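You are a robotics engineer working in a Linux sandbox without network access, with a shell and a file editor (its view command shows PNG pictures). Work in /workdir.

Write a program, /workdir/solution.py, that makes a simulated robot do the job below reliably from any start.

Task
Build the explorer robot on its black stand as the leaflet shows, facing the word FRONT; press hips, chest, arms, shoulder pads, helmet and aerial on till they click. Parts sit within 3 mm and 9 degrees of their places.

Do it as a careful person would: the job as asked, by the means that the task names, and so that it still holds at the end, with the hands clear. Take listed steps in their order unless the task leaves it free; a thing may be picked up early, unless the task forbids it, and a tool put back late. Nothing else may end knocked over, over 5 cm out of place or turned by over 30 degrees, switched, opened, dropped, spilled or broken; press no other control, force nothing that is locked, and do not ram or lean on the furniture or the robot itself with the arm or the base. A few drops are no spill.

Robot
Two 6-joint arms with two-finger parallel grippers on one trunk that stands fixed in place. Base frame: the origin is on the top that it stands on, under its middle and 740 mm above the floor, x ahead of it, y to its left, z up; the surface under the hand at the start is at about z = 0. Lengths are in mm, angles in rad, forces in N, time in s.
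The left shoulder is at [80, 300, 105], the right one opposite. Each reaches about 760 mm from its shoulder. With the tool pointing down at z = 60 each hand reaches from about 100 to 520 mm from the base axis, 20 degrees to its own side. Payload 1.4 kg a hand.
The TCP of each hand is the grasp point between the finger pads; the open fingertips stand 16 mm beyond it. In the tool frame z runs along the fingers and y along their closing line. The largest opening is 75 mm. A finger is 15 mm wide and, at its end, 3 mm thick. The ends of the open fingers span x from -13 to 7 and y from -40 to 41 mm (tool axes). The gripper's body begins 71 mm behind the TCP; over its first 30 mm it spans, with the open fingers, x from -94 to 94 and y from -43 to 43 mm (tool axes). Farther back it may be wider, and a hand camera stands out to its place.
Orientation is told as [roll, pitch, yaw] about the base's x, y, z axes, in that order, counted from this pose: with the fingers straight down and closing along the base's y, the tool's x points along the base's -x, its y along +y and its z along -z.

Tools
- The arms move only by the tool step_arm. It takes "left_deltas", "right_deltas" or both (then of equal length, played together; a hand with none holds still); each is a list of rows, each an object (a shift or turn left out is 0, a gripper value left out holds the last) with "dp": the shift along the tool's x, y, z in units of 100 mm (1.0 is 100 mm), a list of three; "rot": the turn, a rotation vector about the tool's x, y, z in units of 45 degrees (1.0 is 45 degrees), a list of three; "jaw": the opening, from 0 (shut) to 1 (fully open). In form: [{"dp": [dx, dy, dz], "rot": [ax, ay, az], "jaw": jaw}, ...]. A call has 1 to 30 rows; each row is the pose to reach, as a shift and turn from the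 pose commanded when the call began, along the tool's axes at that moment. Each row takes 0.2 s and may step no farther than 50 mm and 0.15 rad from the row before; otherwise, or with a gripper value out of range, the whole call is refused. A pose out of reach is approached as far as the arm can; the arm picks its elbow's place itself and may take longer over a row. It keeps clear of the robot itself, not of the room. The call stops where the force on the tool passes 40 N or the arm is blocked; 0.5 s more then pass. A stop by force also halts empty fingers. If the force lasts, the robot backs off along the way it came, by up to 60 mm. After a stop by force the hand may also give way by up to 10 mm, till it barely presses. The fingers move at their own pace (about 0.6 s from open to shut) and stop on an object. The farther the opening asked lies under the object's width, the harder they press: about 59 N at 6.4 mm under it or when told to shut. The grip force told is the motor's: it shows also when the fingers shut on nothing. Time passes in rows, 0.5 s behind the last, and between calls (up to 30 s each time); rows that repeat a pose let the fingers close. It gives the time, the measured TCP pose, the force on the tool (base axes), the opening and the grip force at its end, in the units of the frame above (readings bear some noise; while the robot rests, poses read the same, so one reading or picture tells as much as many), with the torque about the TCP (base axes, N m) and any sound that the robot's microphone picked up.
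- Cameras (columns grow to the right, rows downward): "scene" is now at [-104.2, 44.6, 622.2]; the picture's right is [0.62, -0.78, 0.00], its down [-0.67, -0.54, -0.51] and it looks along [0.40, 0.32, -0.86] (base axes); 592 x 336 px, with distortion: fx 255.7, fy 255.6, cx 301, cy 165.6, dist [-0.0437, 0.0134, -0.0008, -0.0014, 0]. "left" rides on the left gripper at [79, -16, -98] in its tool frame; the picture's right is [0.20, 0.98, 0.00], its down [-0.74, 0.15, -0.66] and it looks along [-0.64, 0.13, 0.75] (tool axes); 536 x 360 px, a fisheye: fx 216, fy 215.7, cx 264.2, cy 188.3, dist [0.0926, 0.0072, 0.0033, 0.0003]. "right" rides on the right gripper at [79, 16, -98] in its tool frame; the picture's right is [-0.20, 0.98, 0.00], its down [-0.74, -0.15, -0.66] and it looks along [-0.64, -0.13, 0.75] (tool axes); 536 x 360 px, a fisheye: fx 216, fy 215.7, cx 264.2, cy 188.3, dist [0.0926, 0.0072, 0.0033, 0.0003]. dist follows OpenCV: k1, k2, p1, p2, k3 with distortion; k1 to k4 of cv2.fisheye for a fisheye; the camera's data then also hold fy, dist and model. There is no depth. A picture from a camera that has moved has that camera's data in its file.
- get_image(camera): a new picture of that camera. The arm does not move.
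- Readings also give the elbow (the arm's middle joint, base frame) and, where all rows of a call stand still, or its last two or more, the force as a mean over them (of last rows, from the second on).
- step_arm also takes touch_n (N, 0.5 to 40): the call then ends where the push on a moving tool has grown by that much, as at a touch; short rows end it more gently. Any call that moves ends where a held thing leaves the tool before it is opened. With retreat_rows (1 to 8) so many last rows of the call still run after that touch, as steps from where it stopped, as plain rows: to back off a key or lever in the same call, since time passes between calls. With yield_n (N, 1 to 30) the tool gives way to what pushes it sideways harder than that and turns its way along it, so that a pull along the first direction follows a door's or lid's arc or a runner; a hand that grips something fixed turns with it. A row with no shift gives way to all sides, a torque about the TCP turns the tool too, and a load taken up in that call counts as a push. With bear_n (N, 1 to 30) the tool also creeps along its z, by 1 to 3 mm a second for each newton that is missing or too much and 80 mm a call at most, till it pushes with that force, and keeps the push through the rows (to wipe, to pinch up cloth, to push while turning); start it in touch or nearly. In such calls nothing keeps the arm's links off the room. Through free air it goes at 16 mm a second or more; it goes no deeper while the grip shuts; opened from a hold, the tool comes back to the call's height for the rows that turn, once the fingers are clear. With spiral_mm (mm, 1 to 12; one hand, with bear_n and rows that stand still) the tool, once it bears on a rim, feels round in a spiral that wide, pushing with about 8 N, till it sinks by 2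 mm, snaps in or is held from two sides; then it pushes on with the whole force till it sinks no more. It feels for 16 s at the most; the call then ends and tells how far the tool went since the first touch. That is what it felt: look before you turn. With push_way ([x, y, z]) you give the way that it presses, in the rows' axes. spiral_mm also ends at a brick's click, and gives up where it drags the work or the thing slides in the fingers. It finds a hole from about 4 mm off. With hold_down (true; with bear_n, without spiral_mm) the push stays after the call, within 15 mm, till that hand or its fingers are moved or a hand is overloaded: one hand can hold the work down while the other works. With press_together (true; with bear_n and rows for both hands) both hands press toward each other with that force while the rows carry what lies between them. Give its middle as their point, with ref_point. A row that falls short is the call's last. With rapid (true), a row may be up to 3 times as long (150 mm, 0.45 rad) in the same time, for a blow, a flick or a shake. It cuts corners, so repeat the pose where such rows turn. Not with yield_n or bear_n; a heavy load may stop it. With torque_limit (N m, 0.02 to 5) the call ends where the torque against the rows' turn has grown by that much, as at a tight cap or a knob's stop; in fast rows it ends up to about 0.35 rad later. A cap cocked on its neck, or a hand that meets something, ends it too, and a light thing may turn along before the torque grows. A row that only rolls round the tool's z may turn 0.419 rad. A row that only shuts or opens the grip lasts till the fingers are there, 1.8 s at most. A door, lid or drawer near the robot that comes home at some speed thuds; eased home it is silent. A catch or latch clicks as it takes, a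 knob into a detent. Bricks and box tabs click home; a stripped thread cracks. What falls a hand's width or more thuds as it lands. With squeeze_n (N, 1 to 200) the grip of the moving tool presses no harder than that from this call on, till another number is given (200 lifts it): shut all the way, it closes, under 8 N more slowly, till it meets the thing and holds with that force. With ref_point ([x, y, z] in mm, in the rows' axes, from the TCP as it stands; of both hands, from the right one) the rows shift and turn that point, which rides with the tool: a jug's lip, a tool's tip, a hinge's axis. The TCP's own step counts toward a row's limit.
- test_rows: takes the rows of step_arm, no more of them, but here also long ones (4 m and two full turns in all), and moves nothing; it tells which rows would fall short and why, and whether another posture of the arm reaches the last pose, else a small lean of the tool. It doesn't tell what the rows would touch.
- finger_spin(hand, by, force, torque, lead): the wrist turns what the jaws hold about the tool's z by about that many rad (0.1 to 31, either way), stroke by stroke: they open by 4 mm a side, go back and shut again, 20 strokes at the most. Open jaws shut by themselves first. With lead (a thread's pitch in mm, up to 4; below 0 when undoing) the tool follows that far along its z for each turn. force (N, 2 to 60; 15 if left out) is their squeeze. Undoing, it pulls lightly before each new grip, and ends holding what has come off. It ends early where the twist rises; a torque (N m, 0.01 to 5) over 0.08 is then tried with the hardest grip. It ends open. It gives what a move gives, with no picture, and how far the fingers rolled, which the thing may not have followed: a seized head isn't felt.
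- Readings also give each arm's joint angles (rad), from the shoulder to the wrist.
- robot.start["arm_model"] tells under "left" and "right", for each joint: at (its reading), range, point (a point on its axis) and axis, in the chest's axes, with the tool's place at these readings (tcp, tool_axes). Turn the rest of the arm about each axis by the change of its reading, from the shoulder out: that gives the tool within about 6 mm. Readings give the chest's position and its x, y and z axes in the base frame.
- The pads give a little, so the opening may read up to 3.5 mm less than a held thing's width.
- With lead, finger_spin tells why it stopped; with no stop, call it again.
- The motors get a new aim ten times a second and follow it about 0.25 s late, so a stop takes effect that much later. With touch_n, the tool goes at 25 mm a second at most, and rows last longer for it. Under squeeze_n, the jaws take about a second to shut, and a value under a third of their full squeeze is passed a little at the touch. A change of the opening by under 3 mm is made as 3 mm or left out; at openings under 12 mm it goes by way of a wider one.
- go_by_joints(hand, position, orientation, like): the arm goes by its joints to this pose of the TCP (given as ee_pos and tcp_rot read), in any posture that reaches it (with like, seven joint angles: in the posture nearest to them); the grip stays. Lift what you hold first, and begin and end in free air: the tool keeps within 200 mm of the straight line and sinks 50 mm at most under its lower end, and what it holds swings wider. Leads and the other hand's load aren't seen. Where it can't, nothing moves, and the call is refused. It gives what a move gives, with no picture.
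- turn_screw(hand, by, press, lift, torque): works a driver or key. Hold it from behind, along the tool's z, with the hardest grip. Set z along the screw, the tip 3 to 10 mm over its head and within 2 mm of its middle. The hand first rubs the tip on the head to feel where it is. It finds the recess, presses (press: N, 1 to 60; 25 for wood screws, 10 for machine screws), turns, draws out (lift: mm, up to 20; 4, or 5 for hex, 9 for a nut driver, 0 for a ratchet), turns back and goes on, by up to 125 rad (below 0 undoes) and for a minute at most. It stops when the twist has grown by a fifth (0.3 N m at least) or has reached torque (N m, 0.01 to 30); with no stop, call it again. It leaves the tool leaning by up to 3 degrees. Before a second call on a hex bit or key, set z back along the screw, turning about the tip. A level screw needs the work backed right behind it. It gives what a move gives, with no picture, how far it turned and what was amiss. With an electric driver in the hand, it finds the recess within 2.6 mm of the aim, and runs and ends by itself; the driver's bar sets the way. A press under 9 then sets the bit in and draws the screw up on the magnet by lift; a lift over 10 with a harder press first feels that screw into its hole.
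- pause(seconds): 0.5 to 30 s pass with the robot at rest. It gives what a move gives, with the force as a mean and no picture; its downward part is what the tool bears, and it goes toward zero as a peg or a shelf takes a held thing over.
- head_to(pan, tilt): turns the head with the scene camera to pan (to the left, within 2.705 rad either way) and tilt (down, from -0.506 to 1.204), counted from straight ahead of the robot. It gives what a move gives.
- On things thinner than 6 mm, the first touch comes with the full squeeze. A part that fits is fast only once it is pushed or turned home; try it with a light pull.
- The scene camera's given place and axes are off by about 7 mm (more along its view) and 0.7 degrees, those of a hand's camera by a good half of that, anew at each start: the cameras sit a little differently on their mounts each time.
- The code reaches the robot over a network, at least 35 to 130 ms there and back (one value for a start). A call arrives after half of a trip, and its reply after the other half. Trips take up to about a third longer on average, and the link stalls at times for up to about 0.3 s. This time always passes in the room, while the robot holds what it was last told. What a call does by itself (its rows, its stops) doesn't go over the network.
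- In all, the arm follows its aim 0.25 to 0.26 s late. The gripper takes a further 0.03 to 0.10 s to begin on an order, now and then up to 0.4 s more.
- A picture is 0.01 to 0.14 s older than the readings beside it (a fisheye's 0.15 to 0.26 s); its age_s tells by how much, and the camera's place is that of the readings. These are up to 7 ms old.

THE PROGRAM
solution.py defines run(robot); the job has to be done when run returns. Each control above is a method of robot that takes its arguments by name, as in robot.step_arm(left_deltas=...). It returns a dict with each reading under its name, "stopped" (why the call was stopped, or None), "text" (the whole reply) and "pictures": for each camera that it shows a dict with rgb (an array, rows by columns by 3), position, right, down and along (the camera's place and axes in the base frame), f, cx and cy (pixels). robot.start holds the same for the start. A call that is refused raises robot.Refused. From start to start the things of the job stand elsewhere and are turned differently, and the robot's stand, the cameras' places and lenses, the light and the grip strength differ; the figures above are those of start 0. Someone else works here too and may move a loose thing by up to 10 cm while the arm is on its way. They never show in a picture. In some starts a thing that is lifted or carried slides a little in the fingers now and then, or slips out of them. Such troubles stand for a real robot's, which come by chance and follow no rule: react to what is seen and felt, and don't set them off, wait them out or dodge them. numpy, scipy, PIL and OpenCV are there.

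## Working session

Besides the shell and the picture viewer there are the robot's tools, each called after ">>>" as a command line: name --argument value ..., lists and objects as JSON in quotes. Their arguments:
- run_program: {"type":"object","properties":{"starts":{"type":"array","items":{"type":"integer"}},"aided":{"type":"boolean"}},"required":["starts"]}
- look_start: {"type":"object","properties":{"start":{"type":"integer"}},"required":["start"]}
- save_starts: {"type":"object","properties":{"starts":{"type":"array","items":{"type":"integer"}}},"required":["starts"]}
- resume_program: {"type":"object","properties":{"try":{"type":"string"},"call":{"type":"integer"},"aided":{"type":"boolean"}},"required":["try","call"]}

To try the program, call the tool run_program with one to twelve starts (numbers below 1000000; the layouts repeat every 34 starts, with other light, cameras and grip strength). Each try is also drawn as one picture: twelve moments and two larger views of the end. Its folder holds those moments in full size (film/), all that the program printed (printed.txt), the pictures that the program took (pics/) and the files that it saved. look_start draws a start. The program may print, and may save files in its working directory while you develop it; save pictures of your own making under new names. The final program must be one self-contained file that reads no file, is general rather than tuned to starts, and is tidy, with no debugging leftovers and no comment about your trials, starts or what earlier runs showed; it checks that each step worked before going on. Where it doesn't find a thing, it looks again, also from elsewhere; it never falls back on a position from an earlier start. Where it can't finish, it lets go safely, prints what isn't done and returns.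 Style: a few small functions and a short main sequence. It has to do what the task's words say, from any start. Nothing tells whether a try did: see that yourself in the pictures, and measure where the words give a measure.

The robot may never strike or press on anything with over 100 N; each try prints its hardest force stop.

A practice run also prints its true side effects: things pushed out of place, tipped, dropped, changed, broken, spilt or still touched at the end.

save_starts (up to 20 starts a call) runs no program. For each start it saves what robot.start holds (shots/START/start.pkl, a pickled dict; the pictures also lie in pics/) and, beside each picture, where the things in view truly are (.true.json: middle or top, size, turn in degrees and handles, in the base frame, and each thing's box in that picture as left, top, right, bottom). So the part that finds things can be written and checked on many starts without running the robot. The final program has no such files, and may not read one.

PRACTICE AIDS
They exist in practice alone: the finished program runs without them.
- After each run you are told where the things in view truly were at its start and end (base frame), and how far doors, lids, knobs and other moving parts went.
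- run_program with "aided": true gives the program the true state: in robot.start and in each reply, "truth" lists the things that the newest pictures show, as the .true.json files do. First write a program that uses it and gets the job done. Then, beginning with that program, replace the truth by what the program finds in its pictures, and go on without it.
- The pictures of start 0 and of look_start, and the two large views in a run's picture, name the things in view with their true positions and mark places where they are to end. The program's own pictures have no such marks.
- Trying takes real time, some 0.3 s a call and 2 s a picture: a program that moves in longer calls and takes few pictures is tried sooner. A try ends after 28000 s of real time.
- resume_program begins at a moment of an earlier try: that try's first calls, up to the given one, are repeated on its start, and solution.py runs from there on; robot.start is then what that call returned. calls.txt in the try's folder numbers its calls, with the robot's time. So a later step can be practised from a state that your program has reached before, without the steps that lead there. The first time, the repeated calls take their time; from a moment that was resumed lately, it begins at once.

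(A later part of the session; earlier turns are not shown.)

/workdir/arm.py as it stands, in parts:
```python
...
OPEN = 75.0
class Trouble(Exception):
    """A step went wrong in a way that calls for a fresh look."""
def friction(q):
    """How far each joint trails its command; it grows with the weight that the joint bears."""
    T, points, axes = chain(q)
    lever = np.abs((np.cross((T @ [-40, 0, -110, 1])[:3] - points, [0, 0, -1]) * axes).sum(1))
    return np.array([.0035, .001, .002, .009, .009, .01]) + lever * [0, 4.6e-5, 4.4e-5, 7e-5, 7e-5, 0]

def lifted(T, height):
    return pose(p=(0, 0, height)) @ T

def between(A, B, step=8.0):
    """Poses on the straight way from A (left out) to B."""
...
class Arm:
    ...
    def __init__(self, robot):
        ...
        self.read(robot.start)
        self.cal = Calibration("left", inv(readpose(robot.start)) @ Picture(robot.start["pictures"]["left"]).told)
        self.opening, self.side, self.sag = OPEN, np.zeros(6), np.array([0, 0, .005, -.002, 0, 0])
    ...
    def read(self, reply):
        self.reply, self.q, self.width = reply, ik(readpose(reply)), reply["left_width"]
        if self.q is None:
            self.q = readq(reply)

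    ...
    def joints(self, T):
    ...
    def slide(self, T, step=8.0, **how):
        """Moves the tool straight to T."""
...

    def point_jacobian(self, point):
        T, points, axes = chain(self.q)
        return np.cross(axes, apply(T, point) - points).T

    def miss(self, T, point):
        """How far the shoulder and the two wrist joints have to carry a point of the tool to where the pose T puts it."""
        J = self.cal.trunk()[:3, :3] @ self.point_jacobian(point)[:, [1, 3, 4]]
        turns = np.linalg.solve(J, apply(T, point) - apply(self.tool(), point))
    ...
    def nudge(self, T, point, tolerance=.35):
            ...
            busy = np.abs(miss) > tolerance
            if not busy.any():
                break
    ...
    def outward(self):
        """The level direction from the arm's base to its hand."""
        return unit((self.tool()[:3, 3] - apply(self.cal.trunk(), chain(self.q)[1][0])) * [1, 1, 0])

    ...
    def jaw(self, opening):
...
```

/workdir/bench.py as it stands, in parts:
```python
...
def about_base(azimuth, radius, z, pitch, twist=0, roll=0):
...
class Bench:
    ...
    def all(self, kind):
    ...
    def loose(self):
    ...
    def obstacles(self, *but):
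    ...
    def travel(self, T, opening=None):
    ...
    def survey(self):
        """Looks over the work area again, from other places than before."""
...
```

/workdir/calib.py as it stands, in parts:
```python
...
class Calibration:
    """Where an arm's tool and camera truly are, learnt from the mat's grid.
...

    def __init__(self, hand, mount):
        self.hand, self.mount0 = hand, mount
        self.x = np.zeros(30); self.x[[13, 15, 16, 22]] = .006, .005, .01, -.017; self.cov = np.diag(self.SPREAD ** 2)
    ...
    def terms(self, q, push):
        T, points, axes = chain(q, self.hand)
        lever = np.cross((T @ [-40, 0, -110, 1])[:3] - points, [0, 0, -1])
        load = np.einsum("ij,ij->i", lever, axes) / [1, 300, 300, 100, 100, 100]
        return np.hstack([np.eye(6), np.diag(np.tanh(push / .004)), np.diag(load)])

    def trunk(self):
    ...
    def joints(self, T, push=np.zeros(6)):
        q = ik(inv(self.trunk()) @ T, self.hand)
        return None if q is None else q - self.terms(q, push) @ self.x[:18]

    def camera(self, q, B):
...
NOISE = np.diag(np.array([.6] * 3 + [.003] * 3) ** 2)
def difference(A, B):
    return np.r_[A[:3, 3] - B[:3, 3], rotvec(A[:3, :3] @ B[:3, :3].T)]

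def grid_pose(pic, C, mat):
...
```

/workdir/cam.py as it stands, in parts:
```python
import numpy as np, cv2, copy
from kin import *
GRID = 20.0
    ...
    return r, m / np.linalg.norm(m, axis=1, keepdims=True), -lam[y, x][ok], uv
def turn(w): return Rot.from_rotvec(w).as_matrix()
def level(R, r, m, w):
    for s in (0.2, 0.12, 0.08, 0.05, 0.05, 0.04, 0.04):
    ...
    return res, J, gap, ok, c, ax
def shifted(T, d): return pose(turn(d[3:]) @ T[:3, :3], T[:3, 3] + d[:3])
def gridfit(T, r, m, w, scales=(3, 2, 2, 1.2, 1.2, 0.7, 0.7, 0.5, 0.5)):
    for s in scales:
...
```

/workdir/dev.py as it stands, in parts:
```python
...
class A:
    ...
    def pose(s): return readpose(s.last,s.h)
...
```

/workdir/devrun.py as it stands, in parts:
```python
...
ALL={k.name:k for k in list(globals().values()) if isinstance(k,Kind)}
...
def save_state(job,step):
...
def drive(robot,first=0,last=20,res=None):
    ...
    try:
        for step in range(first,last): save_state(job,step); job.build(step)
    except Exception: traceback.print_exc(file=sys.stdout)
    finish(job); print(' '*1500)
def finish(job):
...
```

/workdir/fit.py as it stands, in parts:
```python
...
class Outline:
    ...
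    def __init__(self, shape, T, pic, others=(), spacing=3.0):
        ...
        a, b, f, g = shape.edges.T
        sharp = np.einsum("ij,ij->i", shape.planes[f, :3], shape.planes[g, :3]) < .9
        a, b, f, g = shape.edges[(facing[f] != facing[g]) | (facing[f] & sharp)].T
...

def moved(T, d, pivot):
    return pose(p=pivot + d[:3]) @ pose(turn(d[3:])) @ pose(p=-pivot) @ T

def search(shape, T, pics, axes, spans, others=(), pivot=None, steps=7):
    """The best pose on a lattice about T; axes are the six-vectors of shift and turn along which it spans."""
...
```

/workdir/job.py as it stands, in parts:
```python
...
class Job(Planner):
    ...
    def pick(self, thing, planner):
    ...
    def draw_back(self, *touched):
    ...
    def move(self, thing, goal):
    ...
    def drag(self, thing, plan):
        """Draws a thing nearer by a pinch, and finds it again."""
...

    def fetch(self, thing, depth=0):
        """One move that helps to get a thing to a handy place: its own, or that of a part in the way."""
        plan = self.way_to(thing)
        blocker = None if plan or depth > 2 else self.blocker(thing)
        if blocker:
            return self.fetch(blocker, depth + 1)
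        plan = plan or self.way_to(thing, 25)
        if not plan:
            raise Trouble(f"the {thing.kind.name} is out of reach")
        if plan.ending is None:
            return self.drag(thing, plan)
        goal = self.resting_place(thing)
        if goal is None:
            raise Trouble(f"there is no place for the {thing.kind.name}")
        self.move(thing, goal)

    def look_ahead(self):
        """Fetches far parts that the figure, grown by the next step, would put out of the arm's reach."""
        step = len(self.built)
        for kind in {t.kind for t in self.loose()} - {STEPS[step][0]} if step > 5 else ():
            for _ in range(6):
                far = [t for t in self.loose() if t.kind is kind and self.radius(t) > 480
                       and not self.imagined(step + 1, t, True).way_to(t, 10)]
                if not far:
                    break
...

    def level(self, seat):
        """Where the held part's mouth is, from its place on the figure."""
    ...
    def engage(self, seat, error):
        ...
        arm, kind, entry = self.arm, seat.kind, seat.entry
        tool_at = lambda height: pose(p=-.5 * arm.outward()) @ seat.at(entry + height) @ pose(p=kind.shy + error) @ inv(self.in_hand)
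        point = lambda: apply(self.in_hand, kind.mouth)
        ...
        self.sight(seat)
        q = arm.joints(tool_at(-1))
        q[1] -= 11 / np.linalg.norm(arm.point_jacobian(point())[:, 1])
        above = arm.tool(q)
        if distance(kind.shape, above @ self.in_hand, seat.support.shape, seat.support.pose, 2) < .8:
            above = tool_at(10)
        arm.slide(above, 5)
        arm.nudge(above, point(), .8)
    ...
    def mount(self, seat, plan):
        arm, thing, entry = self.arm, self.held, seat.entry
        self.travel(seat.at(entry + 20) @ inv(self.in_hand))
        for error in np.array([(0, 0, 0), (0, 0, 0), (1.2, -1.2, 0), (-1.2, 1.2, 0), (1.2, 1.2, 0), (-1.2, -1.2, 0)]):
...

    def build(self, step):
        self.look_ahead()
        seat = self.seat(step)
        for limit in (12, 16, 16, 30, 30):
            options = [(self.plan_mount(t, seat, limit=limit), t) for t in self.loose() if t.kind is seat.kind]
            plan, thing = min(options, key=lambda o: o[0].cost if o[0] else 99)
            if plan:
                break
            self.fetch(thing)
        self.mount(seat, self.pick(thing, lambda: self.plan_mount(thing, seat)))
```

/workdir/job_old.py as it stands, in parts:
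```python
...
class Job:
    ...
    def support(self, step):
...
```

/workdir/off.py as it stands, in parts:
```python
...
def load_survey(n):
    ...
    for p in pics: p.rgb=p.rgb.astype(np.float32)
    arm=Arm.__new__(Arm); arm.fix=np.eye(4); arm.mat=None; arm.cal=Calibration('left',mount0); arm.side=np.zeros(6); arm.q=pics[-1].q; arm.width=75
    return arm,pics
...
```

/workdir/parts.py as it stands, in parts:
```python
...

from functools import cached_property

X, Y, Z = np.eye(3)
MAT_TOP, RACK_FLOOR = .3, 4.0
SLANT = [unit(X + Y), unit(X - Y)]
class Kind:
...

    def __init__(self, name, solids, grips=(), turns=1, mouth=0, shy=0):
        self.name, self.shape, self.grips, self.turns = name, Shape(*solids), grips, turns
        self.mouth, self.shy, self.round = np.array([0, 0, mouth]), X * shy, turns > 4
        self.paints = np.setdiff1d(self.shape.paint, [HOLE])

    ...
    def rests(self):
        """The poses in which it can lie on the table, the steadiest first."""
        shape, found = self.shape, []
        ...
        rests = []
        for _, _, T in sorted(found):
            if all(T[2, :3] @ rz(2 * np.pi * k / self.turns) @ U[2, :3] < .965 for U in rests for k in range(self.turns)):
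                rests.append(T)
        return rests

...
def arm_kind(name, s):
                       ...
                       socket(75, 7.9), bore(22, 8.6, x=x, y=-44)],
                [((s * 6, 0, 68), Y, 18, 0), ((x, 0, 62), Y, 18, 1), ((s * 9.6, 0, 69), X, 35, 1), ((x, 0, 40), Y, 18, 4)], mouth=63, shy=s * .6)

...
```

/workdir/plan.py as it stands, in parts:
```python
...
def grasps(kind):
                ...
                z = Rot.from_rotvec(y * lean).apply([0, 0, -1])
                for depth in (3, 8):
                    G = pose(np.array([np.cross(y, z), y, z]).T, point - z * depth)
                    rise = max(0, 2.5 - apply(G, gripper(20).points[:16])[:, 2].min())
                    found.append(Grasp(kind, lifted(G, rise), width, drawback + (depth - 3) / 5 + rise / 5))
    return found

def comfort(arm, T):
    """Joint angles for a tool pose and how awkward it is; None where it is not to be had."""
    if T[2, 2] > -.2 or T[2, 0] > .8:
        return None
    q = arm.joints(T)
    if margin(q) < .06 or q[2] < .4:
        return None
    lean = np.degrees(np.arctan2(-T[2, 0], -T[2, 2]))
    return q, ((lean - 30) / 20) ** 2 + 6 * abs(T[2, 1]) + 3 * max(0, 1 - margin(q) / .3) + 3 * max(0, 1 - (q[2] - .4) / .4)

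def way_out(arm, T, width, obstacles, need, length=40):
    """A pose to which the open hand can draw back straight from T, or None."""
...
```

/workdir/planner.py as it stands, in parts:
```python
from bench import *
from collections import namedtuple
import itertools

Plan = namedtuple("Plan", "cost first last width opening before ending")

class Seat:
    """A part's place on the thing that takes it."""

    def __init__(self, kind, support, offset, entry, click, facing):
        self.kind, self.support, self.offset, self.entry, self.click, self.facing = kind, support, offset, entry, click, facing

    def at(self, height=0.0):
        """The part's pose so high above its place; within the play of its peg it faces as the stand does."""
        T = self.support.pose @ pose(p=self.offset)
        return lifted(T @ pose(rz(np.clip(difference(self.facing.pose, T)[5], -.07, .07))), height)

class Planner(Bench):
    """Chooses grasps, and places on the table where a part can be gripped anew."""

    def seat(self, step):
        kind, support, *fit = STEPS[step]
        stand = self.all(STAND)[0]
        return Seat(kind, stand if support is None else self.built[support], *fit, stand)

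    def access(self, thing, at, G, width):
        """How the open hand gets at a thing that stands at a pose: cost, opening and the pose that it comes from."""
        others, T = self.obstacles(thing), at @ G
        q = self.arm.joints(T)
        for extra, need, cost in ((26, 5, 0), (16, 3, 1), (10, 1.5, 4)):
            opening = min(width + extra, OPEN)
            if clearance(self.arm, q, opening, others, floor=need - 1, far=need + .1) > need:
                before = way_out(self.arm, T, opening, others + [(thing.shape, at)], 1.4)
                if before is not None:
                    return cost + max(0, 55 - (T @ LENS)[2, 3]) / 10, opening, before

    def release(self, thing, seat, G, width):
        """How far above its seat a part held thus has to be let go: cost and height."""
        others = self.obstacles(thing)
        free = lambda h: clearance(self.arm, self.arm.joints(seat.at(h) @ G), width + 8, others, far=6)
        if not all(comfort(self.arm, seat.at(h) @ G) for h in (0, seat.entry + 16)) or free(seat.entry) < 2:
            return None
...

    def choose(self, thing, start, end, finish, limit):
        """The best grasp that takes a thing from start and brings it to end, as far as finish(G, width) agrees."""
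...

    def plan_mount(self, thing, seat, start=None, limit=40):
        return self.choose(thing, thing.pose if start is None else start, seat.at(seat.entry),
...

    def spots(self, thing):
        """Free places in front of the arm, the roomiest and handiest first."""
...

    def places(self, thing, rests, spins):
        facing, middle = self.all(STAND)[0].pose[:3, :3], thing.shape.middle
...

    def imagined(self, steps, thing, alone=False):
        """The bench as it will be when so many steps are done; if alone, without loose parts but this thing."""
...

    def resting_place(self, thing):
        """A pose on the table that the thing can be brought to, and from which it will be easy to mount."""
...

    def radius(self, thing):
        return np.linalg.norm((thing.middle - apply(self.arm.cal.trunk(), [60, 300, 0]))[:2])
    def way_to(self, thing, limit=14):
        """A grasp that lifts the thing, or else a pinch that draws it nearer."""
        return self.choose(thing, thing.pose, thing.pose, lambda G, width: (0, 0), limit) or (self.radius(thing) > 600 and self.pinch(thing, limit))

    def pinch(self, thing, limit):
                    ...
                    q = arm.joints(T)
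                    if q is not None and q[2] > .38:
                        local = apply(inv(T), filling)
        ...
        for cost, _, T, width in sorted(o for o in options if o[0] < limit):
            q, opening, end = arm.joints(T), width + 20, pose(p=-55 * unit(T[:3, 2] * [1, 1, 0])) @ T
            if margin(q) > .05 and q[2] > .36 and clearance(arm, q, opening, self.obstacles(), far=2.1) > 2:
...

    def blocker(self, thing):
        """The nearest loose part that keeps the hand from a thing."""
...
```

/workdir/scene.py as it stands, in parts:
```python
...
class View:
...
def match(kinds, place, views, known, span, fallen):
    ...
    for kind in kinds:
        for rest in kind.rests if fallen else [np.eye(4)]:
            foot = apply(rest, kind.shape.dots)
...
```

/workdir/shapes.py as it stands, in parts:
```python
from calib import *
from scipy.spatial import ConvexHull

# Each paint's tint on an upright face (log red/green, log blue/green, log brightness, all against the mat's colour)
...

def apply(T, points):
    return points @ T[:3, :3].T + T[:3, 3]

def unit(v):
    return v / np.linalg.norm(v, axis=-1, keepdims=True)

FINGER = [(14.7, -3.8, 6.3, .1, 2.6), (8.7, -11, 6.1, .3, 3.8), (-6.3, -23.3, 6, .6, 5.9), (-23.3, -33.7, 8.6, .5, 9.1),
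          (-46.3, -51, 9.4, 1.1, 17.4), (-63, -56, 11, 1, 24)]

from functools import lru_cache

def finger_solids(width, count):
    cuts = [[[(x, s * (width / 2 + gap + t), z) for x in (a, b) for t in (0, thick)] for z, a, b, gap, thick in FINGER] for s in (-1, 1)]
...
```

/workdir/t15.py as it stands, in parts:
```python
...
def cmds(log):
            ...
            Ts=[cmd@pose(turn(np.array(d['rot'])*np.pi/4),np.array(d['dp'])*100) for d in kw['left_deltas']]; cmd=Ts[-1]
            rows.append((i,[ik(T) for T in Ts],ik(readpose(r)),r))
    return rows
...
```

```bash
cd /workdir; cp planner.py planner_old.py; python - <<'E'
import re
def sub(f,a,b,n=1):
    s=open(f).read(); assert a in s,(f,a); open(f,'w').write(s.replace(a,b,n))
# parts: lean instead of shy, steadiness of rests
sub('parts.py','''mouth=0, shy=0):''','''mouth=0, lean=0):''')
sub('parts.py','''        self.mouth, self.shy, self.round = np.array([0, 0, mouth]), X * shy, turns > 4
''','''        self.mouth, self.round = np.array([0, 0, mouth]), turns > 4
        self.lean = moved(np.eye(4), np.r_[0, 0, 0, 0, lean, 0], self.mouth)
''')
sub('parts.py','mouth=63, shy=s * .6)','mouth=63, lean=-s * .06)')
sub('parts.py','''"""The poses in which it can lie on the table, the steadiest first."""''','''"""The poses in which it can lie on the table, each with how far it may tip from there."""''')
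sub('parts.py','''        for _, _, T in sorted(found):
            if all(T[2, :3] @ rz(2 * np.pi * k / self.turns) @ U[2, :3] < .965 for U in rests for k in range(self.turns)):
                rests.append(T)
''','''        for lean, _, T in sorted(found):
            if all(T[2, :3] @ S[:3, :3] @ U[2, :3] < .965 for U, _ in rests for S in self.spins):
                rests.append((T, -lean))
''')
sub('parts.py','''        self.paints = np.setdiff1d''','''        self.spins = [pose(rz(2 * np.pi * k / turns)) for k in range(turns)]
        self.paints = np.setdiff1d''')
sub('scene.py','for rest in kind.rests if fallen else [np.eye(4)]:','for rest, _ in kind.rests if fallen else [(np.eye(4), 1)]:')
sub('plan.py','''for depth in (3, 8):''','''for depth, cost in ((3, 0), (8, 1), (12, 5)):''')
sub('plan.py','''drawback + (depth - 3) / 5 + rise / 5))''','''drawback + cost + rise / 5))''')
sub('plan.py','''    if T[2, 2] > -.2 or T[2, 0] > .8:
        return None
    q = arm.joints(T)
    if margin(q) < .06 or q[2] < .4:
        return None
    lean = np.degrees(np.arctan2(-T[2, 0], -T[2, 2]))
    return q, ((lean - 30) / 20) ** 2 +''','''    q = arm.joints(T)
    if margin(q) < .06 or q[2] < .4:
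        return np.inf
    lean = np.degrees(np.arctan2(-T[2, 0], -T[2, 2]))
    return ((lean - 30) / 20) ** 2 +''')
sub('plan.py','''"""Joint angles for a tool pose and how awkward it is; None where it is not to be had."""''','''"""How awkward a tool pose is for the arm and its camera."""''')
sub('plan.py','''def way_out(''','''def handholds(arm, kind, at):
    """For each grasp of a part at a pose: how awkward it is at best, and the grasp itself, spun as the part's symmetry allows."""
    plain = np.array([g.G for g in grasps(kind)])
    costs, spun_grasps = np.full(len(plain), np.inf), plain.copy()
    lowest = np.vstack([gripper(20).points[:16], WRIST.points[:8]])
    for S in kind.spins:
        poses = at @ S @ plain
        up = poses[:, 2]
        for k in np.nonzero((up[:, 2] < -.2) & (np.abs(up[:, 1]) < .5) & (up[:, 0] < .8) & ((up[:, :3] @ lowest.T).min(1) + up[:, 3] > 1))[0]:
            cost = comfort(arm, poses[k])
            if cost < costs[k]:
                costs[k], spun_grasps[k] = cost, S @ plain[k]
    return costs, spun_grasps

def way_out(''')
s=open('planner.py').read()
a=s.index('    def choose('); b=s.index('    def plan_mount(')
s=s[:a]+'''    def choose(self, thing, end, finish, limit):
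        """The best grasp that takes a thing from where it is to the pose end, as far as finish(G, width) agrees."""
        (leaving, first), (arriving, last) = (handholds(self.arm, thing.kind, T) for T in (thing.pose, end))
        costs, best = leaving + arriving + [g.drawback for g in grasps(thing.kind)], None
        for k in np.argsort(costs):
            g = grasps(thing.kind)[k]
            if costs[k] > limit - .5:
                break
            ending = g.fits and finish(last[k], g.width)
            beginning = ending and self.access(thing, thing.pose, first[k], g.width)
            if beginning and costs[k] + ending[0] + beginning[0] < limit:
                limit = costs[k] + ending[0] + beginning[0]
                best = Plan(limit, first[k], last[k], g.width, *beginning[1:], ending[1])
        return best

    def plan_mount(self, thing, seat, limit=50):
        return self.choose(thing, seat.at(seat.entry), lambda G, width: self.release(thing, seat, G, width), limit)

    def plan_move(self, thing, goal, limit=50):
        return self.choose(thing, goal, lambda G, width: self.access(thing, goal, G, width), limit)

'''+s[s.index('    def spots('):]
a=s.index('    def places('); b=s.index('    def imagined(')
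s=s[:a]+'''    def places(self, thing):
        """Poses on the table in which the thing could be set down."""
        kind, spots = thing.kind, []
        for spot in self.spots(thing):
            if len(spots) < 4 and all(np.linalg.norm(spot - other) > 60 for other in spots):
                spots.append(spot)
        rests = [T for T, lean in kind.rests if lean > .15 and (T[2, 2] > .99 or not thing.upright)]
        return [pose(rz(yaw), spot) @ pose(p=-apply(T, kind.shape.middle) * [1, 1, 0]) @ T for spot in spots for T in rests
                for yaw in np.radians(np.arange(0, 360 / (kind.turns if T[2, 2] > .99 else 1), 20))]

'''+s[b:]
a=s.index('    def resting_place('); b=s.index('    def radius(')
s=s[:a]+'''    def next_place(self, thing):
        """The first of the places by way of which a thing is best brought to its seat: the cost of the whole way, and the pose."""
        later, holds = self.imagined(self.turn_of(thing), thing), grasps(thing.kind)
        seat = later.seat(len(later.built))
        poses = [thing.pose, seat.at(seat.entry)] + self.places(thing)
        costs, spun_grasps = map(np.array, zip(*[handholds(self.arm, thing.kind, T) for T in poses]))
        costs += [g.drawback / 2 for g in holds]
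        costs[1] *= 2
        tried = set()
        for _ in range(3000 if poses[2:] else 0):
            total, chain = cheapest_chain(costs)
            if total == np.inf or tried >= set(chain):
                return total, poses[chain[1][0]]
            for n, k in set(chain) - tried:
                G, width = spun_grasps[n, k], holds[k].width
                found = holds[k].fits and (later.release(thing, seat, G, width) if n == 1 else self.access(thing, poses[n], G, width))
                costs[n if holds[k].fits else ..., k] += found[0] if found else np.inf
                tried.add((n, k))
        return np.inf, None

'''+s[b:]
s=s.replace('''class Planner(Bench):''','''def cheapest_chain(costs):
    """Costs are by pose (0: the start, 1: the seat, then places on the table) and grasp. Gives the cheapest way from the start
    over one to three places to the seat: its cost and its pairs of pose and grasp."""
    to_go, layers, best = costs[1], [], (np.inf, [(0, 0), (0, 0)])
    for _ in range(3):
        leaving = costs[2:] + to_go
        arriving = costs[2:] + leaving.min(1)[:, None] + REGRASP
        layers.insert(0, (arriving.argmin(0), leaving.argmin(1)))
        to_go = arriving.min(0)
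        k = (costs[0] + to_go).argmin()
        total, chain = costs[0, k] + to_go[k], [(0, k)]
        for place_of, grasp_from in layers:
            n = place_of[k]
            chain += [(n + 2, k), (n + 2, grasp_from[n])]
            k = grasp_from[n]
        best = min(best, (total, chain + [(1, k)]))
    return best

class Planner(Bench):''')
s=s.replace('''class Seat:''','''REGRASP = 10

class Seat:''',1)
s=s.replace('''if not all(comfort(self.arm, seat.at(h) @ G) for h in (0, seat.entry + 16)) or''','''if max(comfort(self.arm, seat.at(h) @ G) for h in (0, seat.entry + 20)) == np.inf or''')
s=s.replace('''self.choose(thing, thing.pose, thing.pose, lambda G, width: (0, 0), limit) or (self.radius(thing) > 600 and self.pinch(thing, limit))''',
 '''self.choose(thing, thing.pose, lambda G, width: (0, 0), limit) or (self.radius(thing) > 450 and self.pinch(thing, limit))''')
a=s.index('            q, opening, end = arm.joints(T)'); b=s.index('    def blocker(')
s=s[:a]+'''            q, opening = arm.joints(T), width + 20
            if margin(q) > .05 and q[2] > .36 and clearance(arm, q, opening, self.obstacles(), far=2.1) > 2:
                way = between(T, pose(p=-126 * unit(T[:3, 2] * [1, 1, 0])) @ T, 14.1)
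                free = lambda q: margin(q) > .05 and clearance(arm, q, opening, self.obstacles(thing), far=5.1, floor=4) > 5
                way = list(itertools.takewhile(lambda U: free(arm.joints(lifted(U, 2))), way))
                before = way_out(arm, T, opening, self.obstacles(), 2)
                if before is not None and len(way) > 5:
                    return Plan(cost, inv(thing.pose) @ T, inv(thing.pose) @ way[-3], width, opening, before, None)

'''+s[b:]
open('planner.py','w').write(s)
E
cat > t33.py <<'E'
from devrun import *
for k in ALL.values():
    if k.grips: print(k.name,len(grasps(k)),[(tuple(T[2,:3].round(2).tolist()),round(float(l),2)) for T,l in k.rests])
E
python t33.py
```

```text
boot 1080 [((0.0, 0.0, 1.0), 1.98), ((-0.0, -0.01, -1.0), 0.78), ((0.96, 0.0, -0.27), 0.14), ((-0.96, 0.0, -0.27), 0.14), ((-1.0, 0.0, 0.0), 0.13), ((1.0, 0.0, 0.0), 0.13), ((-0.0, -1.0, 0.0), 0.08)]
shin 1080 [((0.0, 0.0, 1.0), 0.67), ((-0.0, -0.99, -0.17), 0.52), ((0.0, 0.98, 0.18), 0.51), ((-1.0, 0.0, -0.1), 0.5), ((1.0, 0.0, -0.1), 0.49), ((0.01, 0.01, -1.0), 0.48), ((0.7, -0.7, -0.17), 0.07), ((-0.7, -0.7, -0.17), 0.07)]
thigh 1080 [((0.0, 0.0, 1.0), 0.61), ((-0.0, 0.0, -1.0), 0.6), ((-0.7, -0.7, 0.16), 0.17), ((0.7, 0.7, -0.16), 0.15), ((-0.0, -0.99, 0.11), 0.12)]
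hips 1620 [((0.0, 0.0, 1.0), 1.14), ((-0.77, 0.0, -0.64), 0.27), ((0.77, 0.0, -0.64), 0.27), ((0.0, 1.0, 0.0), 0.25), ((0.0, 0.93, -0.36), 0.12), ((-0.0, -1.0, -0.1), 0.11), ((-0.0, 0.0, -1.0), 0.11)]
waist 1080 [((0.0, 0.0, 1.0), 1.37), ((-0.0, 0.0, -1.0), 1.35), ((-0.0, -0.97, 0.24), 0.25), ((-0.97, 0.0, 0.24), 0.25), ((0.97, 0.0, -0.24), 0.25), ((0.0, 0.97, -0.24), 0.25)]
chest 2700 [((0.0, 0.0, 1.0), 0.6), ((-0.0, -0.74, -0.67), 0.27), ((0.0, 1.0, 0.0), 0.17), ((-1.0, 0.0, 0.0), 0.14), ((1.0, 0.0, 0.0), 0.14), ((0.0, 0.96, 0.29), 0.13), ((-0.0, 0.0, -1.0), 0.08), ((0.0, 0.86, -0.5), 0.03)]
right arm 2160 [((1.0, -0.0, -0.02), 1.75), ((-0.97, 0.0, 0.25), 1.23), ((0.0, 0.0, 1.0), 0.31), ((-0.0, -1.0, -0.04), 0.25), ((0.0, 0.76, -0.65), 0.22)]
left arm 2160 [((-1.0, -0.0, -0.02), 1.81), ((0.97, 0.0, 0.25), 1.22), ((0.0, 0.0, 1.0), 0.31), ((-0.0, -1.0, -0.04), 0.25), ((0.0, 0.76, -0.65), 0.22)]
shoulder pad 1080 [((0.0, 0.0, 1.0), 1.37), ((-0.0, 0.0, -1.0), 0.81), ((-1.0, 0.0, 0.0), 0.28), ((-0.0, -1.0, 0.0), 0.2), ((0.9, 0.0, -0.43), 0.18), ((-0.0, -0.78, -0.62), 0.09), ((-0.53, -0.53, -0.67), 0.02)]
backpack 2160 [((0.0, 0.0, 1.0), 1.09), ((-0.0, 0.0, -1.0), 1.07), ((-0.0, -1.0, 0.0), 0.92), ((-1.0, 0.0, 0.0), 0.27)]
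tank 270 [((0.0, 0.0, 1.0), 0.32), ((-0.83, 0.56, 0.0), 0.2), ((-0.0, 0.0, -1.0), 0.1)]
helmet 2160 [((0.0, 0.0, 1.0), 0.79), ((-0.0, -1.0, 0.0), 0.47), ((-1.0, 0.0, 0.0), 0.45), ((1.0, 0.0, 0.0), 0.45), ((0.0, 0.86, -0.51), 0.26), ((0.0, 1.0, 0.0), 0.24), ((0.0, 0.91, 0.4), 0.19), ((-0.54, -0.54, -0.64), 0.16), ((-0.71, -0.71, 0.0), 0.15), ((-0.54, 0.54, -0.64), 0.15), ((0.82, 0.0, -0.57), 0.15), ((0.54, -0.54, -0.64), 0.15), ((-0.82, 0.0, -0.57), 0.14), ((0.54, 0.54, -0.64), 0.14), ((-0.62, -0.62, 0.49), 0.14), ((0.71, -0.71, 0.0), 0.14), ((0.62, -0.62, 0.49), 0.14), ((-0.62, 0.62, 0.49), 0.14), ((0.62, 0.62, 0.49), 0.13), ((0.81, 0.59, 0.0), 0.07), ((-0.0, 0.0, -1.0), 0.07), ((-0.81, 0.59, 0.0), 0.07), ((0.9, 0.0, 0.43), 0.03), ((-0.0, -0.88, -0.48), 0.02), ((-0.9, 0.0, 0.43), 0.02)]
aerial 1080 [((0.0, 0.0, 1.0), 0.91), ((0.0, 1.0, 0.0), 0.62), ((0.84, 0.0, 0.54), 0.27), ((-0.0, 0.0, -1.0), 0.11)]
flag 6480 [((-0.11, -0.99, 0.0), 0.35), ((-0.11, 0.99, 0.0), 0.35), ((0.98, 0.2, -0.0), 0.13), ((0.98, -0.2, -0.0), 0.11), ((-0.0, 0.0, -1.0), 0.07), ((0.0, 0.0, 1.0), 0.07), ((0.83, 0.56, 0.0), 0.06), ((-0.94, 0.0, 0.35), 0.05), ((0.83, -0.56, 0.0), 0.05), ((-0.43, 0.0, -0.9), 0.02)]
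lantern 540 [((-0.0, 0.0, -1.0), 0.61), ((-0.82, 0.55, 0.13), 0.2), ((0.0, 0.0, 1.0), 0.1)]
```

```bash
cd /workdir; cp kin.py kin_old.py; cat > kin.py <<'E'
import copy
import itertools
from collections import namedtuple
from functools import cached_property, lru_cache

import cv2
import numpy as np
from scipy.spatial import ConvexHull
from scipy.spatial.transform import Rotation as Rot

# ---------------------------------------------------------------- poses and the left arm's kinematics

X, Y, Z = np.eye(3)
DOWN = np.diag([-1.0, 1.0, -1.0])
BASE, HAND = np.array([60.0, 300, 105]), np.array([-44, 0, -166.25])
LIMITS = np.array([[-2.583, 3.019], [-1.536, 2.059], [0.035, 3.054], [-1.536, 1.536], [0.035, 3.107], [-2.059, 2.059]])


def rx(a):
    c, s = np.cos(a), np.sin(a)
    return np.array([[1, 0, 0], [0, c, -s], [0, s, c]])


def ry(a):
    c, s = np.cos(a), np.sin(a)
    return np.array([[c, 0, s], [0, 1, 0], [-s, 0, c]])


def rz(a):
    c, s = np.cos(a), np.sin(a)
    return np.array([[c, -s, 0], [s, c, 0], [0, 0, 1]])


def pose(R=np.eye(3), p=(0, 0, 0)):
    T = np.eye(4)
    T[:3, :3], T[:3, 3] = R, p
    return T


def inv(T):
    return pose(T[:3, :3].T, -T[:3, :3].T @ T[:3, 3])


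def apply(T, points):
    return points @ T[:3, :3].T + T[:3, 3]


def unit(v):
    return v / np.linalg.norm(v, axis=-1, keepdims=True)


def turn(w):
    return Rot.from_rotvec(w).as_matrix()


def rotvec(T):
    return Rot.from_matrix(T[:3, :3]).as_rotvec()


def difference(A, B):
    """The shift and the rotation vector that lead from pose B to pose A."""
    return np.r_[A[:3, 3] - B[:3, 3], rotvec(A[:3, :3] @ B[:3, :3].T)]


def shifted(T, d):
    return pose(turn(d[3:]) @ T[:3, :3], T[:3, 3] + d[:3])


def moved(T, d, pivot):
    return pose(p=pivot + d[:3]) @ pose(turn(d[3:])) @ pose(p=-pivot) @ T


def lifted(T, height):
    return pose(p=(0, 0, height)) @ T


def tool(yaw, lean, roll=0):
    """The tool's axes when it heads towards yaw and leans outward from pointing down (degrees)."""
    return rz(np.radians(yaw)) @ ry(-np.radians(lean)) @ rx(np.radians(roll)) @ DOWN


def chain(q):
    """The tool's pose, and a point and the axis of each joint."""
    A = rz(-q[0])
    shoulder = BASE + A @ [20, 0, 0]
    elbow = shoulder + A @ ry(q[1]) @ [0, 0, 264]
    wrist = elbow + A @ ry(q[1] + q[2] - np.pi / 2) @ [245, 0, 60]
    B = A @ ry(q[1] + q[2] + q[3] - np.pi)
    knuckle = wrist + B @ [0, 0, -74]
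    C = B @ rx(q[4] - np.pi / 2) @ rz(q[5])
    return (pose(C @ DOWN, knuckle + C @ HAND), np.array([BASE, shoulder, elbow, wrist, knuckle, knuckle]),
            np.array([-Z, A[:, 1], A[:, 1], A[:, 1], B[:, 0], C[:, 2]]))


def fk(q):
    return chain(q)[0]


def jac(q, point=np.zeros(3)):
    """How a point of the tool shifts, and the tool turns, with each joint."""
    T, points, axes = chain(q)
    return np.vstack([np.cross(axes, apply(T, point) - points).T, axes.T])


def weight_lever(q):
    """The lever of the hand's weight about each joint."""
    return -jac(q, np.array([-40, 0, -110]))[2]


def ik(T):
    """Joint angles for a tool pose, or for a list of them; not a number where it is out of reach."""
    C = T[..., :3, :3] @ DOWN
    x, y, z = (T[..., :3, 3] - C @ HAND - BASE).T
    yaw, rows = np.arctan2(y, x), np.moveaxis(C, (-2, -1), (0, 1))
    ahead, side = np.cos(yaw) * rows[0] + np.sin(yaw) * rows[1], np.cos(yaw) * rows[1] - np.sin(yaw) * rows[0]
    pitch, forearm = np.arctan2(ahead[2], rows[2, 2]), np.hypot(245, 60)
    out, up = np.hypot(x, y) + 74 * np.sin(pitch) - 20, z + 74 * np.cos(pitch)
    with np.errstate(invalid="ignore"):
        bend = np.arccos((out ** 2 + up ** 2 - 264 ** 2 - forearm ** 2) / (2 * 264 * forearm))
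    shoulder = np.arctan2(out, up) - np.arctan2(forearm * np.sin(bend), 264 + forearm * np.cos(bend))
    elbow = bend + np.arctan2(60, 245)
    return np.array([-yaw, shoulder, elbow, pitch + np.pi - shoulder - elbow, np.arccos(np.clip(side[2], -1, 1)), np.arctan2(side[0], side[1])]).T


def margin(q):
    """How far the joints keep from their stops; below zero where they cannot take these angles."""
    return np.fmax(np.minimum(q - LIMITS[:, 0], LIMITS[:, 1] - q).min(-1), -1)


def read_pose(reply):
    return pose(Rot.from_euler("xyz", reply["left_tcp_rot"]).as_matrix() @ DOWN, reply["left_ee_pos"])
E
python - <<'E'
import re,numpy as np
def sub(f,a,b,n=1):
    s=open(f).read(); assert a in s,(f,a); open(f,'w').write(s.replace(a,b,n))
sub('cam.py','import numpy as np, cv2, copy\n','')
sub('cam.py','def turn(w): return Rot.from_rotvec(w).as_matrix()\n','')
sub('cam.py','def shifted(T, d): return pose(turn(d[3:]) @ T[:3, :3], T[:3, 3] + d[:3])\n','')
sub('calib.py','''    def __init__(self, hand, mount):
        self.hand, self.mount0 = hand, mount''','''    def __init__(self, mount):
        self.mount0 = mount''')
sub('calib.py','''        T, points, axes = chain(q, self.hand)
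        lever = np.cross((T @ [-40, 0, -110, 1])[:3] - points, [0, 0, -1])
        load = np.einsum("ij,ij->i", lever, axes) / [1, 300, 300, 100, 100, 100]
''','''        load = weight_lever(q) / [1, 300, 300, 100, 100, 100]
''')
sub('calib.py',', self.hand)',')',9)
sub('calib.py','return None if q is None else q - self.terms','return q - self.terms')
sub('calib.py','''def difference(A, B):
    return np.r_[A[:3, 3] - B[:3, 3], rotvec(A[:3, :3] @ B[:3, :3].T)]
''','')
sub('shapes.py','from scipy.spatial import ConvexHull\n','')
sub('shapes.py','''def apply(T, points):
    return points @ T[:3, :3].T + T[:3, 3]

def unit(v):
    return v / np.linalg.norm(v, axis=-1, keepdims=True)

''','')
sub('shapes.py','from functools import lru_cache\n\n','')
sub('fit.py','''def moved(T, d, pivot):
    return pose(p=pivot + d[:3]) @ pose(turn(d[3:])) @ pose(p=-pivot) @ T

''','')
sub('parts.py','from functools import cached_property\n\nX, Y, Z = np.eye(3)\n','')
sub('arm.py','''    T, points, axes = chain(q)
    lever = np.abs((np.cross((T @ [-40, 0, -110, 1])[:3] - points, [0, 0, -1]) * axes).sum(1))
    return np.array([.0035, .001, .002, .009, .009, .01]) + lever *''','''    return np.array([.0035, .001, .002, .009, .009, .01]) + np.abs(weight_lever(q)) *''')
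sub('arm.py','''def lifted(T, height):
    return pose(p=(0, 0, height)) @ T

''','')
sub('arm.py','Calibration("left", inv(readpose(','Calibration(inv(read_pose(')
sub('arm.py','''ik(readpose(reply)), reply["left_width"]
        if self.q is None:
            self.q = readq(reply)''','''ik(read_pose(reply)), reply["left_width"]
        if np.isnan(self.q).any():
            self.q = np.delete(reply["left_joint angles"], 2)''')
sub('arm.py','''    def point_jacobian(self, point):
        T, points, axes = chain(self.q)
        return np.cross(axes, apply(T, point) - points).T

''','')
sub('arm.py','self.point_jacobian(point)','jac(self.q, point)[:3]',9)
sub('job.py','arm.point_jacobian(point())[:, 1]','jac(arm.q, point())[:3, 1]')
sub('arm.py','chain(self.q)[1][0]','BASE')
sub('planner.py','from collections import namedtuple\nimport itertools\n','')
sub('planner.py','if q is not None and q[2] > .38:','if q[2] > .38:')
sub('planner.py','''if max(comfort(self.arm, seat.at(h) @ G) for h in (0, seat.entry + 20)) == np.inf or''','''if comfort(self.arm, np.array([seat.at(h) @ G for h in (0, seat.entry + 20)])).max() == np.inf or''')
s=open('plan.py').read()
a=s.index('def comfort('); b=s.index('def way_out(')
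s=s[:a]+'''def comfort(arm, poses):
    """How awkward each of these tool poses is for the arm and its camera."""
    q, up = ik(inv(arm.cal.trunk()) @ poses) - arm.cal.x[:6], poses[:, 2]
    lowest = (up[:, :3] @ np.vstack([gripper(20).points[:16], WRIST.points[:8]]).T).min(1) + up[:, 3]
    lean, room = np.degrees(np.arctan2(-up[:, 0], -up[:, 2])), margin(q)
    cost = ((lean - 30) / 20) ** 2 + 6 * np.abs(up[:, 1]) + 3 * np.maximum(0, 1 - room / .3) + 3 * np.maximum(0, 2 - q[:, 2] / .4)
    return np.where((room > .06) & (q[:, 2] > .41) & (lowest > 1) & (up[:, 2] < -.2) & (np.abs(up[:, 1]) < .5) & (up[:, 0] < .8), cost, np.inf)

def handholds(arm, kind, at):
    """For each grasp of a part at a pose: how awkward it is at best, and the grasp itself, spun as the part's symmetry allows."""
    spun_grasps = np.array(kind.spins)[:, None] @ np.array([g.G for g in grasps(kind)])
    costs = np.array([comfort(arm, at @ G) for G in spun_grasps])
    return costs.min(0), spun_grasps[costs.argmin(0), np.arange(costs.shape[1])].astype(np.float32)

'''+s[b:]
open('plan.py','w').write(s)
sub('off.py',"Calibration('left',mount0)","Calibration(mount0)")
sub('t15.py','readpose','read_pose',9)
import kin,kin_old
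rng=np.random.default_rng(0); q=np.array([.3,.5,1.2,1.1,1.4,.4])+rng.normal(0,.1,(5,6))
print(np.abs(kin.ik(np.array([kin.fk(a) for a in q]))-q).max(), np.abs(kin.ik(kin_old.fk(q[0]))-q[0]).max(), np.abs(kin.jac(q[0])-kin_old.jac(q[0])).max())
T,points,axes=kin_old.chain(q[0]); print(np.einsum('ij,ij->i',np.cross((T @ [-40, 0, -110, 1])[:3] - points, [0, 0, -1]),axes),kin.weight_lever(q[0]), kin.margin(kin.ik(kin.pose(kin.DOWN,(2000,0,0)))))
E
grep -n "is None" *.py | grep -E "^(cam|calib|shapes|fit|parts|scene|arm|plan|bench|planner|job)\.py"
```

```text
4.440892098500626e-16 4.440892098500626e-16 0.0
[  0.         407.33195948 283.83520147  32.05118474  13.60970338
  -1.2425912 ] [ -0.         407.33195948 283.83520147  32.05118474  13.60970338
  -1.2425912 ] -1.0
arm.py:53:        self.opening = self.opening if opening is None else float(np.clip(opening, 0, OPEN))
arm.py:75:        return self.fix @ self.cal.tool(self.q if q is None else q, self.side * .01)
bench.py:39:        if way is None:
calib.py:67:    if out is None or out[2] < 200 or out[2] < .66 * out[3]:
cam.py:27:        T = self.pose if T is None else T
cam.py:108:        if best is None or out[2] > best[2]: best = out
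fit.py:77:    pivot = apply(T, shape.middle) if pivot is None else pivot
fit.py:93:    anchor = T if anchor is None else anchor
job.py:10:            if plan is None:
job.py:129:        if plan.ending is None:
job.py:132:        if goal is None:
planner.py:42:        return Seat(kind, stand if support is None else self.built[support], *fit, stand)
shapes.py:15:    shade = tints[..., 2] - p[..., 2] - .55 * (.5 if rise is None else rise)
shapes.py:17:    return (1 + (d + (shade / p[..., 4]) ** 2 * (.3 if rise is None else 1)) / 6) ** -2
```

```bash
cd /workdir; python - <<'E'
def sub(f,a,b,n=1):
    s=open(f).read(); assert a in s,(f,a); open(f,'w').write(s.replace(a,b,n))
s=open('plan.py').read()
a=s.index('def handholds('); b=s.index('def way_out(')
s=s[:a]+s[b:]
s=s.replace('''2 - q[:, 2] / .4)
''','''2 - q[:, 2] / .4)
    cost += np.maximum(0, 55 - up @ LENS[:, 3]) / 10
''')
open('plan.py','w').write(s)
open('planner.py','w').write('''from bench import *

Plan = namedtuple("Plan", "cost first last width opening before ending goal")

class Seat:
    """A part's place on the thing that takes it."""

    def __init__(self, kind, support, offset, entry, click, facing):
        self.kind, self.support, self.offset, self.entry, self.click, self.facing = kind, support, offset, entry, click, facing

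    def at(self, height=0.0):
        """The part's pose so high above its place; within the play of its peg it faces as the stand does."""
        T = self.support.pose @ pose(p=self.offset)
        return lifted(T @ pose(rz(np.clip(difference(self.facing.pose, T)[5], -.07, .07))), height)

def cheapest_chain(costs):
    """Costs are by pose (the start, the end, then any places on the table) and grasp. Gives the cost of the best way
    from start to end, and its pairs of pose and grasp. If there are places, it leads over one to three of them."""
    to_go, layers, ways = costs[1], [], []
    for _ in range(3 if len(costs) > 2 else 1):
        if len(costs) > 2:
            leaving = costs[2:] + to_go
            arriving = costs[2:] + leaving.min(1)[:, None] + 10
            layers.insert(0, (arriving.argmin(0), leaving.argmin(1)))
            to_go = arriving.min(0)
        k = (costs[0] + to_go).argmin()
        total, way = costs[0, k] + to_go[k], [(0, k)]
        for place_of, grasp_from in layers:
            n = place_of[k]
            way += [(n + 2, k), (n + 2, grasp_from[n])]
            k = grasp_from[n]
        ways.append((total, way + [(1, k)]))
    return min(ways)

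class Planner(Bench):
    """Chooses grasps, and places on the table where a part can be gripped anew."""

    def seat(self, step):
        kind, support, *fit = STEPS[step]
        stand = self.all(STAND)[0]
        return Seat(kind, stand if support is None else self.built[support], *fit, stand)

    def access(self, thing, at, G, width):
        """How the open hand gets at a thing that stands at a pose: cost, opening and the pose that it comes from."""
        others, T = self.obstacles(thing), at @ G
        q = self.arm.joints(T)
        for extra, need, cost in ((26, 5, 0), (16, 3, 1), (10, 1.5, 4)):
            opening = min(width + extra, OPEN)
            if margin(q) > .04 and clearance(self.arm, q, opening, others, floor=need - 1, far=need + .1) > need:
                before = way_out(self.arm, T, opening, others + [(thing.shape, at)], 1.4)
                if before is not None:
                    return cost, opening, before

    def release(self, thing, seat, G, width):
        """How far above its seat a part held thus has to be let go: cost and height."""
        others = self.obstacles(thing)
        free = lambda h: clearance(self.arm, self.arm.joints(seat.at(h) @ G), width + 8, others, far=6)
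        if comfort(self.arm, np.array([seat.at(h) @ G for h in (0, seat.entry + 20)])).max() == np.inf or free(seat.entry) < 2:
            return None
        for height in range(0, 1 if seat.click else min(53, int(seat.entry) - 6), 4):
            gap = free(height)
            if gap > (4 if height > 8 else 1.5) and way_out(self.arm, seat.at(height) @ G, width + 8, others, 1.4) is not None:
                return height / 15 + (6 - gap), height

    def choose(self, thing, end, finish, limit, places=()):
        """The first move of the best way that brings a thing to the pose end, where finish(G, width) has to agree to the grasp."""
        holds, spins, poses = grasps(thing.kind), thing.kind.spins, [thing.pose, end, *places]
        plain = np.array([g.G for g in holds])
        costs = np.array([[comfort(self.arm, T @ S @ plain) for S in spins] for T in poses], np.float32)
        costs += [g.drawback / 2 for g in holds]
        costs[1] *= 2 if places else 1
        least, found = costs.min(1), {}
        while len(found) < 4000:
            total, way = cheapest_chain(least)
            way = [(n, costs[n, :, k].argmin(), k) for n, k in way]
            unchecked = [link for link in way[-1:] + way if link not in found]
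            if total > limit:
                return None
            if not unchecked:
                (_, i, k), (n, j, _) = way[:2]
                return Plan(total, spins[i] @ plain[k], spins[j] @ plain[k], holds[k].width, *found[way[0]][1:], found[way[1]][1], poses[n])
            n, i, k = link = unchecked[0]
            G, width = spins[i] @ plain[k], holds[k].width
            found[link] = holds[k].fits and (finish(G, width) if n == 1 else self.access(thing, poses[n], G, width))
            costs[link if holds[k].fits else (..., k)] += found[link][0] - (1 if places else .2) if found[link] else np.inf
            least[:, k] = costs[:, :, k].min(1)

    def plan_mount(self, thing, seat, limit=50):
        return self.choose(thing, seat.at(seat.entry), lambda G, width: self.release(thing, seat, G, width), limit)

    def plan_move(self, thing, goal, limit=50):
        return self.choose(thing, goal, lambda G, width: self.access(thing, goal, G, width), limit)

    def plan_regrasp(self, thing, limit=120):
        """The move to a place on the table from which the thing will be easier to mount."""
        later, places = self.imagined(self.turn_of(thing), thing), self.places(thing)
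        seat = later.seat(len(later.built))
        return places and self.choose(thing, seat.at(seat.entry), lambda G, width: later.release(thing, seat, G, width), limit, places)

    def spots(self, thing):
        """A few free places in front of the arm, the roomiest and handiest first."""
        trunk, found, spots = self.arm.cal.trunk(), [], []
        for radius, azimuth in itertools.product(range(170, 460, 35), range(-45, 44, 8)):
            p = np.r_[apply(trunk, about_base(azimuth, radius, 0, 0)[:3, 3])[:2], MAT_TOP]
            column = p + [[0, 0, z] for z in (5, 30, 60, 120, 160)]
            room = min(shape.gap(T, column).min() for shape, T in self.obstacles(thing)) - thing.shape.radius
            if room > 10:
                found.append((min(room, 60) / 15 - abs(radius - 270) / 60 - abs(azimuth) / 20, tuple(p)))
        for _, spot in sorted(found, reverse=True):
            if all(np.linalg.norm(np.subtract(spot, other)) > 60 for other in spots):
                spots.append(spot)
        return spots[:4]

    def places(self, thing):
        """Poses in which the thing could be set down; one that stands is kept standing."""
        kind, spots = thing.kind, self.spots(thing)
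        rests = [T for T, lean in kind.rests if (lean > .15 if T[2, 2] > .99 else lean > .11 and not thing.upright)][:8]
        return [pose(rz(yaw), spot) @ pose(p=-apply(T, kind.shape.middle) * [1, 1, 0]) @ T for spot in spots for T in rests
                for yaw in np.radians(np.arange(0, 360 / (kind.turns if T[2, 2] > .99 else 1), 20))]

'''+(lambda s:s[s.index('    def imagined('):s.index('    def next_place(')]+s[s.index('    def radius('):])(open('planner.py').read()).replace('before, None)','before, None, None)'))
s=open('job.py').read()
a=s.index('    def fetch('); b=s.index('    def level(')
s=s[:a]+'''    def fetch(self, thing, depth=0):
        """One move that helps to get a thing to a handy place: its own, or that of a part in the way. Tells if there was one."""
        plan = self.way_to(thing)
        blocker = None if plan or depth > 2 else self.blocker(thing)
        if blocker and self.fetch(blocker, depth + 1):
            return True
        plan = plan or self.way_to(thing, 25)
        if plan and plan.goal is None:
            self.drag(thing, plan)
        elif plan and (plan := self.plan_regrasp(thing)):
            self.move(thing, plan.goal)
        return bool(plan)

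    def look_ahead(self):
        """Once the legs are on, fetches the far parts before the growing figure stands in the arm's way."""
        step = len(self.built)
        for kind, *_ in STEPS[step + 1:] if step > 5 else ():
            for _ in range(8):
                far = [t for t in self.loose() if t.kind is kind and self.radius(t) > 470 and (
                    self.turn_of(t) > 9 and (step > 8 or self.way_to(t, 10)) or not self.imagined(step + 1, t, True).way_to(t, 10))]
                if not (far and self.fetch(far[0])):
                    break

'''+s[b:]
a=s.index('    def build(')
s=s[:a]+'''    def build(self, step):
        self.look_ahead()
        for limit in (12, 16, 16, 20, 30, 30, 30, 30):
            seat = self.seat(step)
            options = [(self.plan_mount(t, seat, limit), t) for t in self.loose() if t.kind is seat.kind]
            if not options:
                raise Trouble(f"no {seat.kind.name} is to be seen")
            plan, thing = min(options, key=lambda o: o[0].cost if o[0] else 99 - o[1].upright)
            if plan:
                return self.mount(seat, self.pick(thing, lambda: self.plan_mount(thing, seat)))
            self.fetch(thing)
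        raise Trouble(f"the {seat.kind.name} cannot be brought to its place")

    def recover(self):
        """Frees the hand, and looks at everything anew."""
        arm, thing = self.arm, self.held
        if thing and arm.holds():
            arm.slide(lifted(arm.tool(), 25))
            plan = self.plan_set_down()
        elif thing:
            self.things.remove(thing)
            self.held = None
        else:
            arm.jaw(max(arm.opening, arm.width + 10))
            self.draw_back(*self.things)
        self.survey()

    def complete(self, step):
        """Does one step of the leaflet, trying again after any trouble. Tells whether it is done."""
        for attempt in range(8):
            try:
                if attempt:
                    self.recover()
                if len(self.built) == step:
                    self.build(step)
                return True
            except Trouble as trouble:
                print(f"step {step + 1}: {trouble}")
        return False
'''
s=s.replace('''pose(p=kind.shy + error) @ inv''','''pose(p=error) @ kind.lean @ inv''')
s=s.replace('''        q = arm.joints(tool_at(-1))
        q[1] -= 11 / np.linalg.norm(jac(arm.q, point())[:3, 1])
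        above = arm.tool(q)
        if distance(kind.shape, above @ self.in_hand, seat.support.shape, seat.support.pose, 2) < .8:
            above = tool_at(10)
''','''        q = arm.joints(tool_at(-1))
        q[1] -= 11 / np.linalg.norm(jac(arm.q, point())[:3, 1])
        above = arm.tool(q)
''')
s=s.replace("self.travel(seat.at(entry + 20) @ inv(self.in_hand))","self.travel(seat.at(entry + 20) @ seat.kind.lean @ inv(self.in_hand))")
open('job.py','w').write(s)
sub('arm.py','''            if not busy.any():''','''            if not busy.any() or boost.max() > .013:''')
sub('devrun.py','''        for step in range(first,last): save_state(job,step); job.build(step)''','''        for step in range(first,last):
            save_state(job,step)
            if not job.complete(step): break''')
E
sed -i 's/if n==5: things.append.*/job.dice=np.random.default_rng(0)/' t10.py; cat t20.py; (timeout 500 python t20.py 0 1 2 3 & timeout 500 python t20.py 4 5 6 7; wait) 2>&1 | tail -20
```

```text
from off import *
for n in map(int,sys.argv[1:]):
    arm,pics=load_survey(n); t=time.time()
    done=arm.calibrate(pics)
    res=np.array([difference(p.pose,arm.expect(p)) for p in done])
    print(n,len(done),[pics.index(p) for p in done],'t %.1f'%(time.time()-t),'rms',np.sqrt((res**2).mean(0))*[1,1,1,1e3,1e3,1e3],'trunk',arm.cal.x[18:24]*[1,1,1,57,57,57],'mount',arm.cal.x[24:27])
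    job=Job.__new__(Job); job.arm=arm; job.held=None; job.built=[]
    job.things=from_truth(n); job.stand=next(t for t in job.things if t.kind is STAND)
    was=job.stand.pose; B=arm.cal.trunk(); B=pose(rz(np.arctan2(B[1,0],B[0,0])),[*B[:2,3],0]); job.stand.pose=B@was
    for span in (24,6): sh=job.place_of(job.stand,done,span)
    B=job.stand.pose@inv(was)
    for t in job.things:
        if t is not job.stand: t.pose=B@t.pose
    out=[]
    for t in job.things:
        if t.kind in (LEAF,): continue
        w=t.pose; sh=job.place_of(t,done,8); out.append((t.kind.name[:4],round(sh,2),*np.round(difference(t.pose,w)[:2],0)))
    print('   ',' '.join('%s %.2f %d,%d;'%o for o in out))
    for p in pics: p.rgb=p.rgb.astype(np.uint8); p.tints=None
    Pk(open(f'sv{n}.pkl','wb')).dump((arm,pics,[pics.index(p) for p in done],job.things))
    from off import *
  File "/workdir/off.py", line 2, in <module>
    from devrun import *
  File "/workdir/devrun.py", line 3, in <module>
    from job import *
  File "/workdir/job.py", line 3, in <module>
    class Job(Planner):
              ^^^^^^^
NameError: name 'Planner' is not defined
Traceback (most recent call last):
  File "/workdir/t20.py", line 1, in <module>
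    from off import *
  File "/workdir/off.py", line 2, in <module>
    from devrun import *
  File "/workdir/devrun.py", line 3, in <module>
    from job import *
  File "/workdir/job.py", line 3, in <module>
    class Job(Planner):
              ^^^^^^^
NameError: name 'Planner' is not definedTraceback (most recent call last):
  File "<stdin>", line 131, in <module>
  File "<stdin>", line 131, in <lambda>
ValueError: substring not found
```

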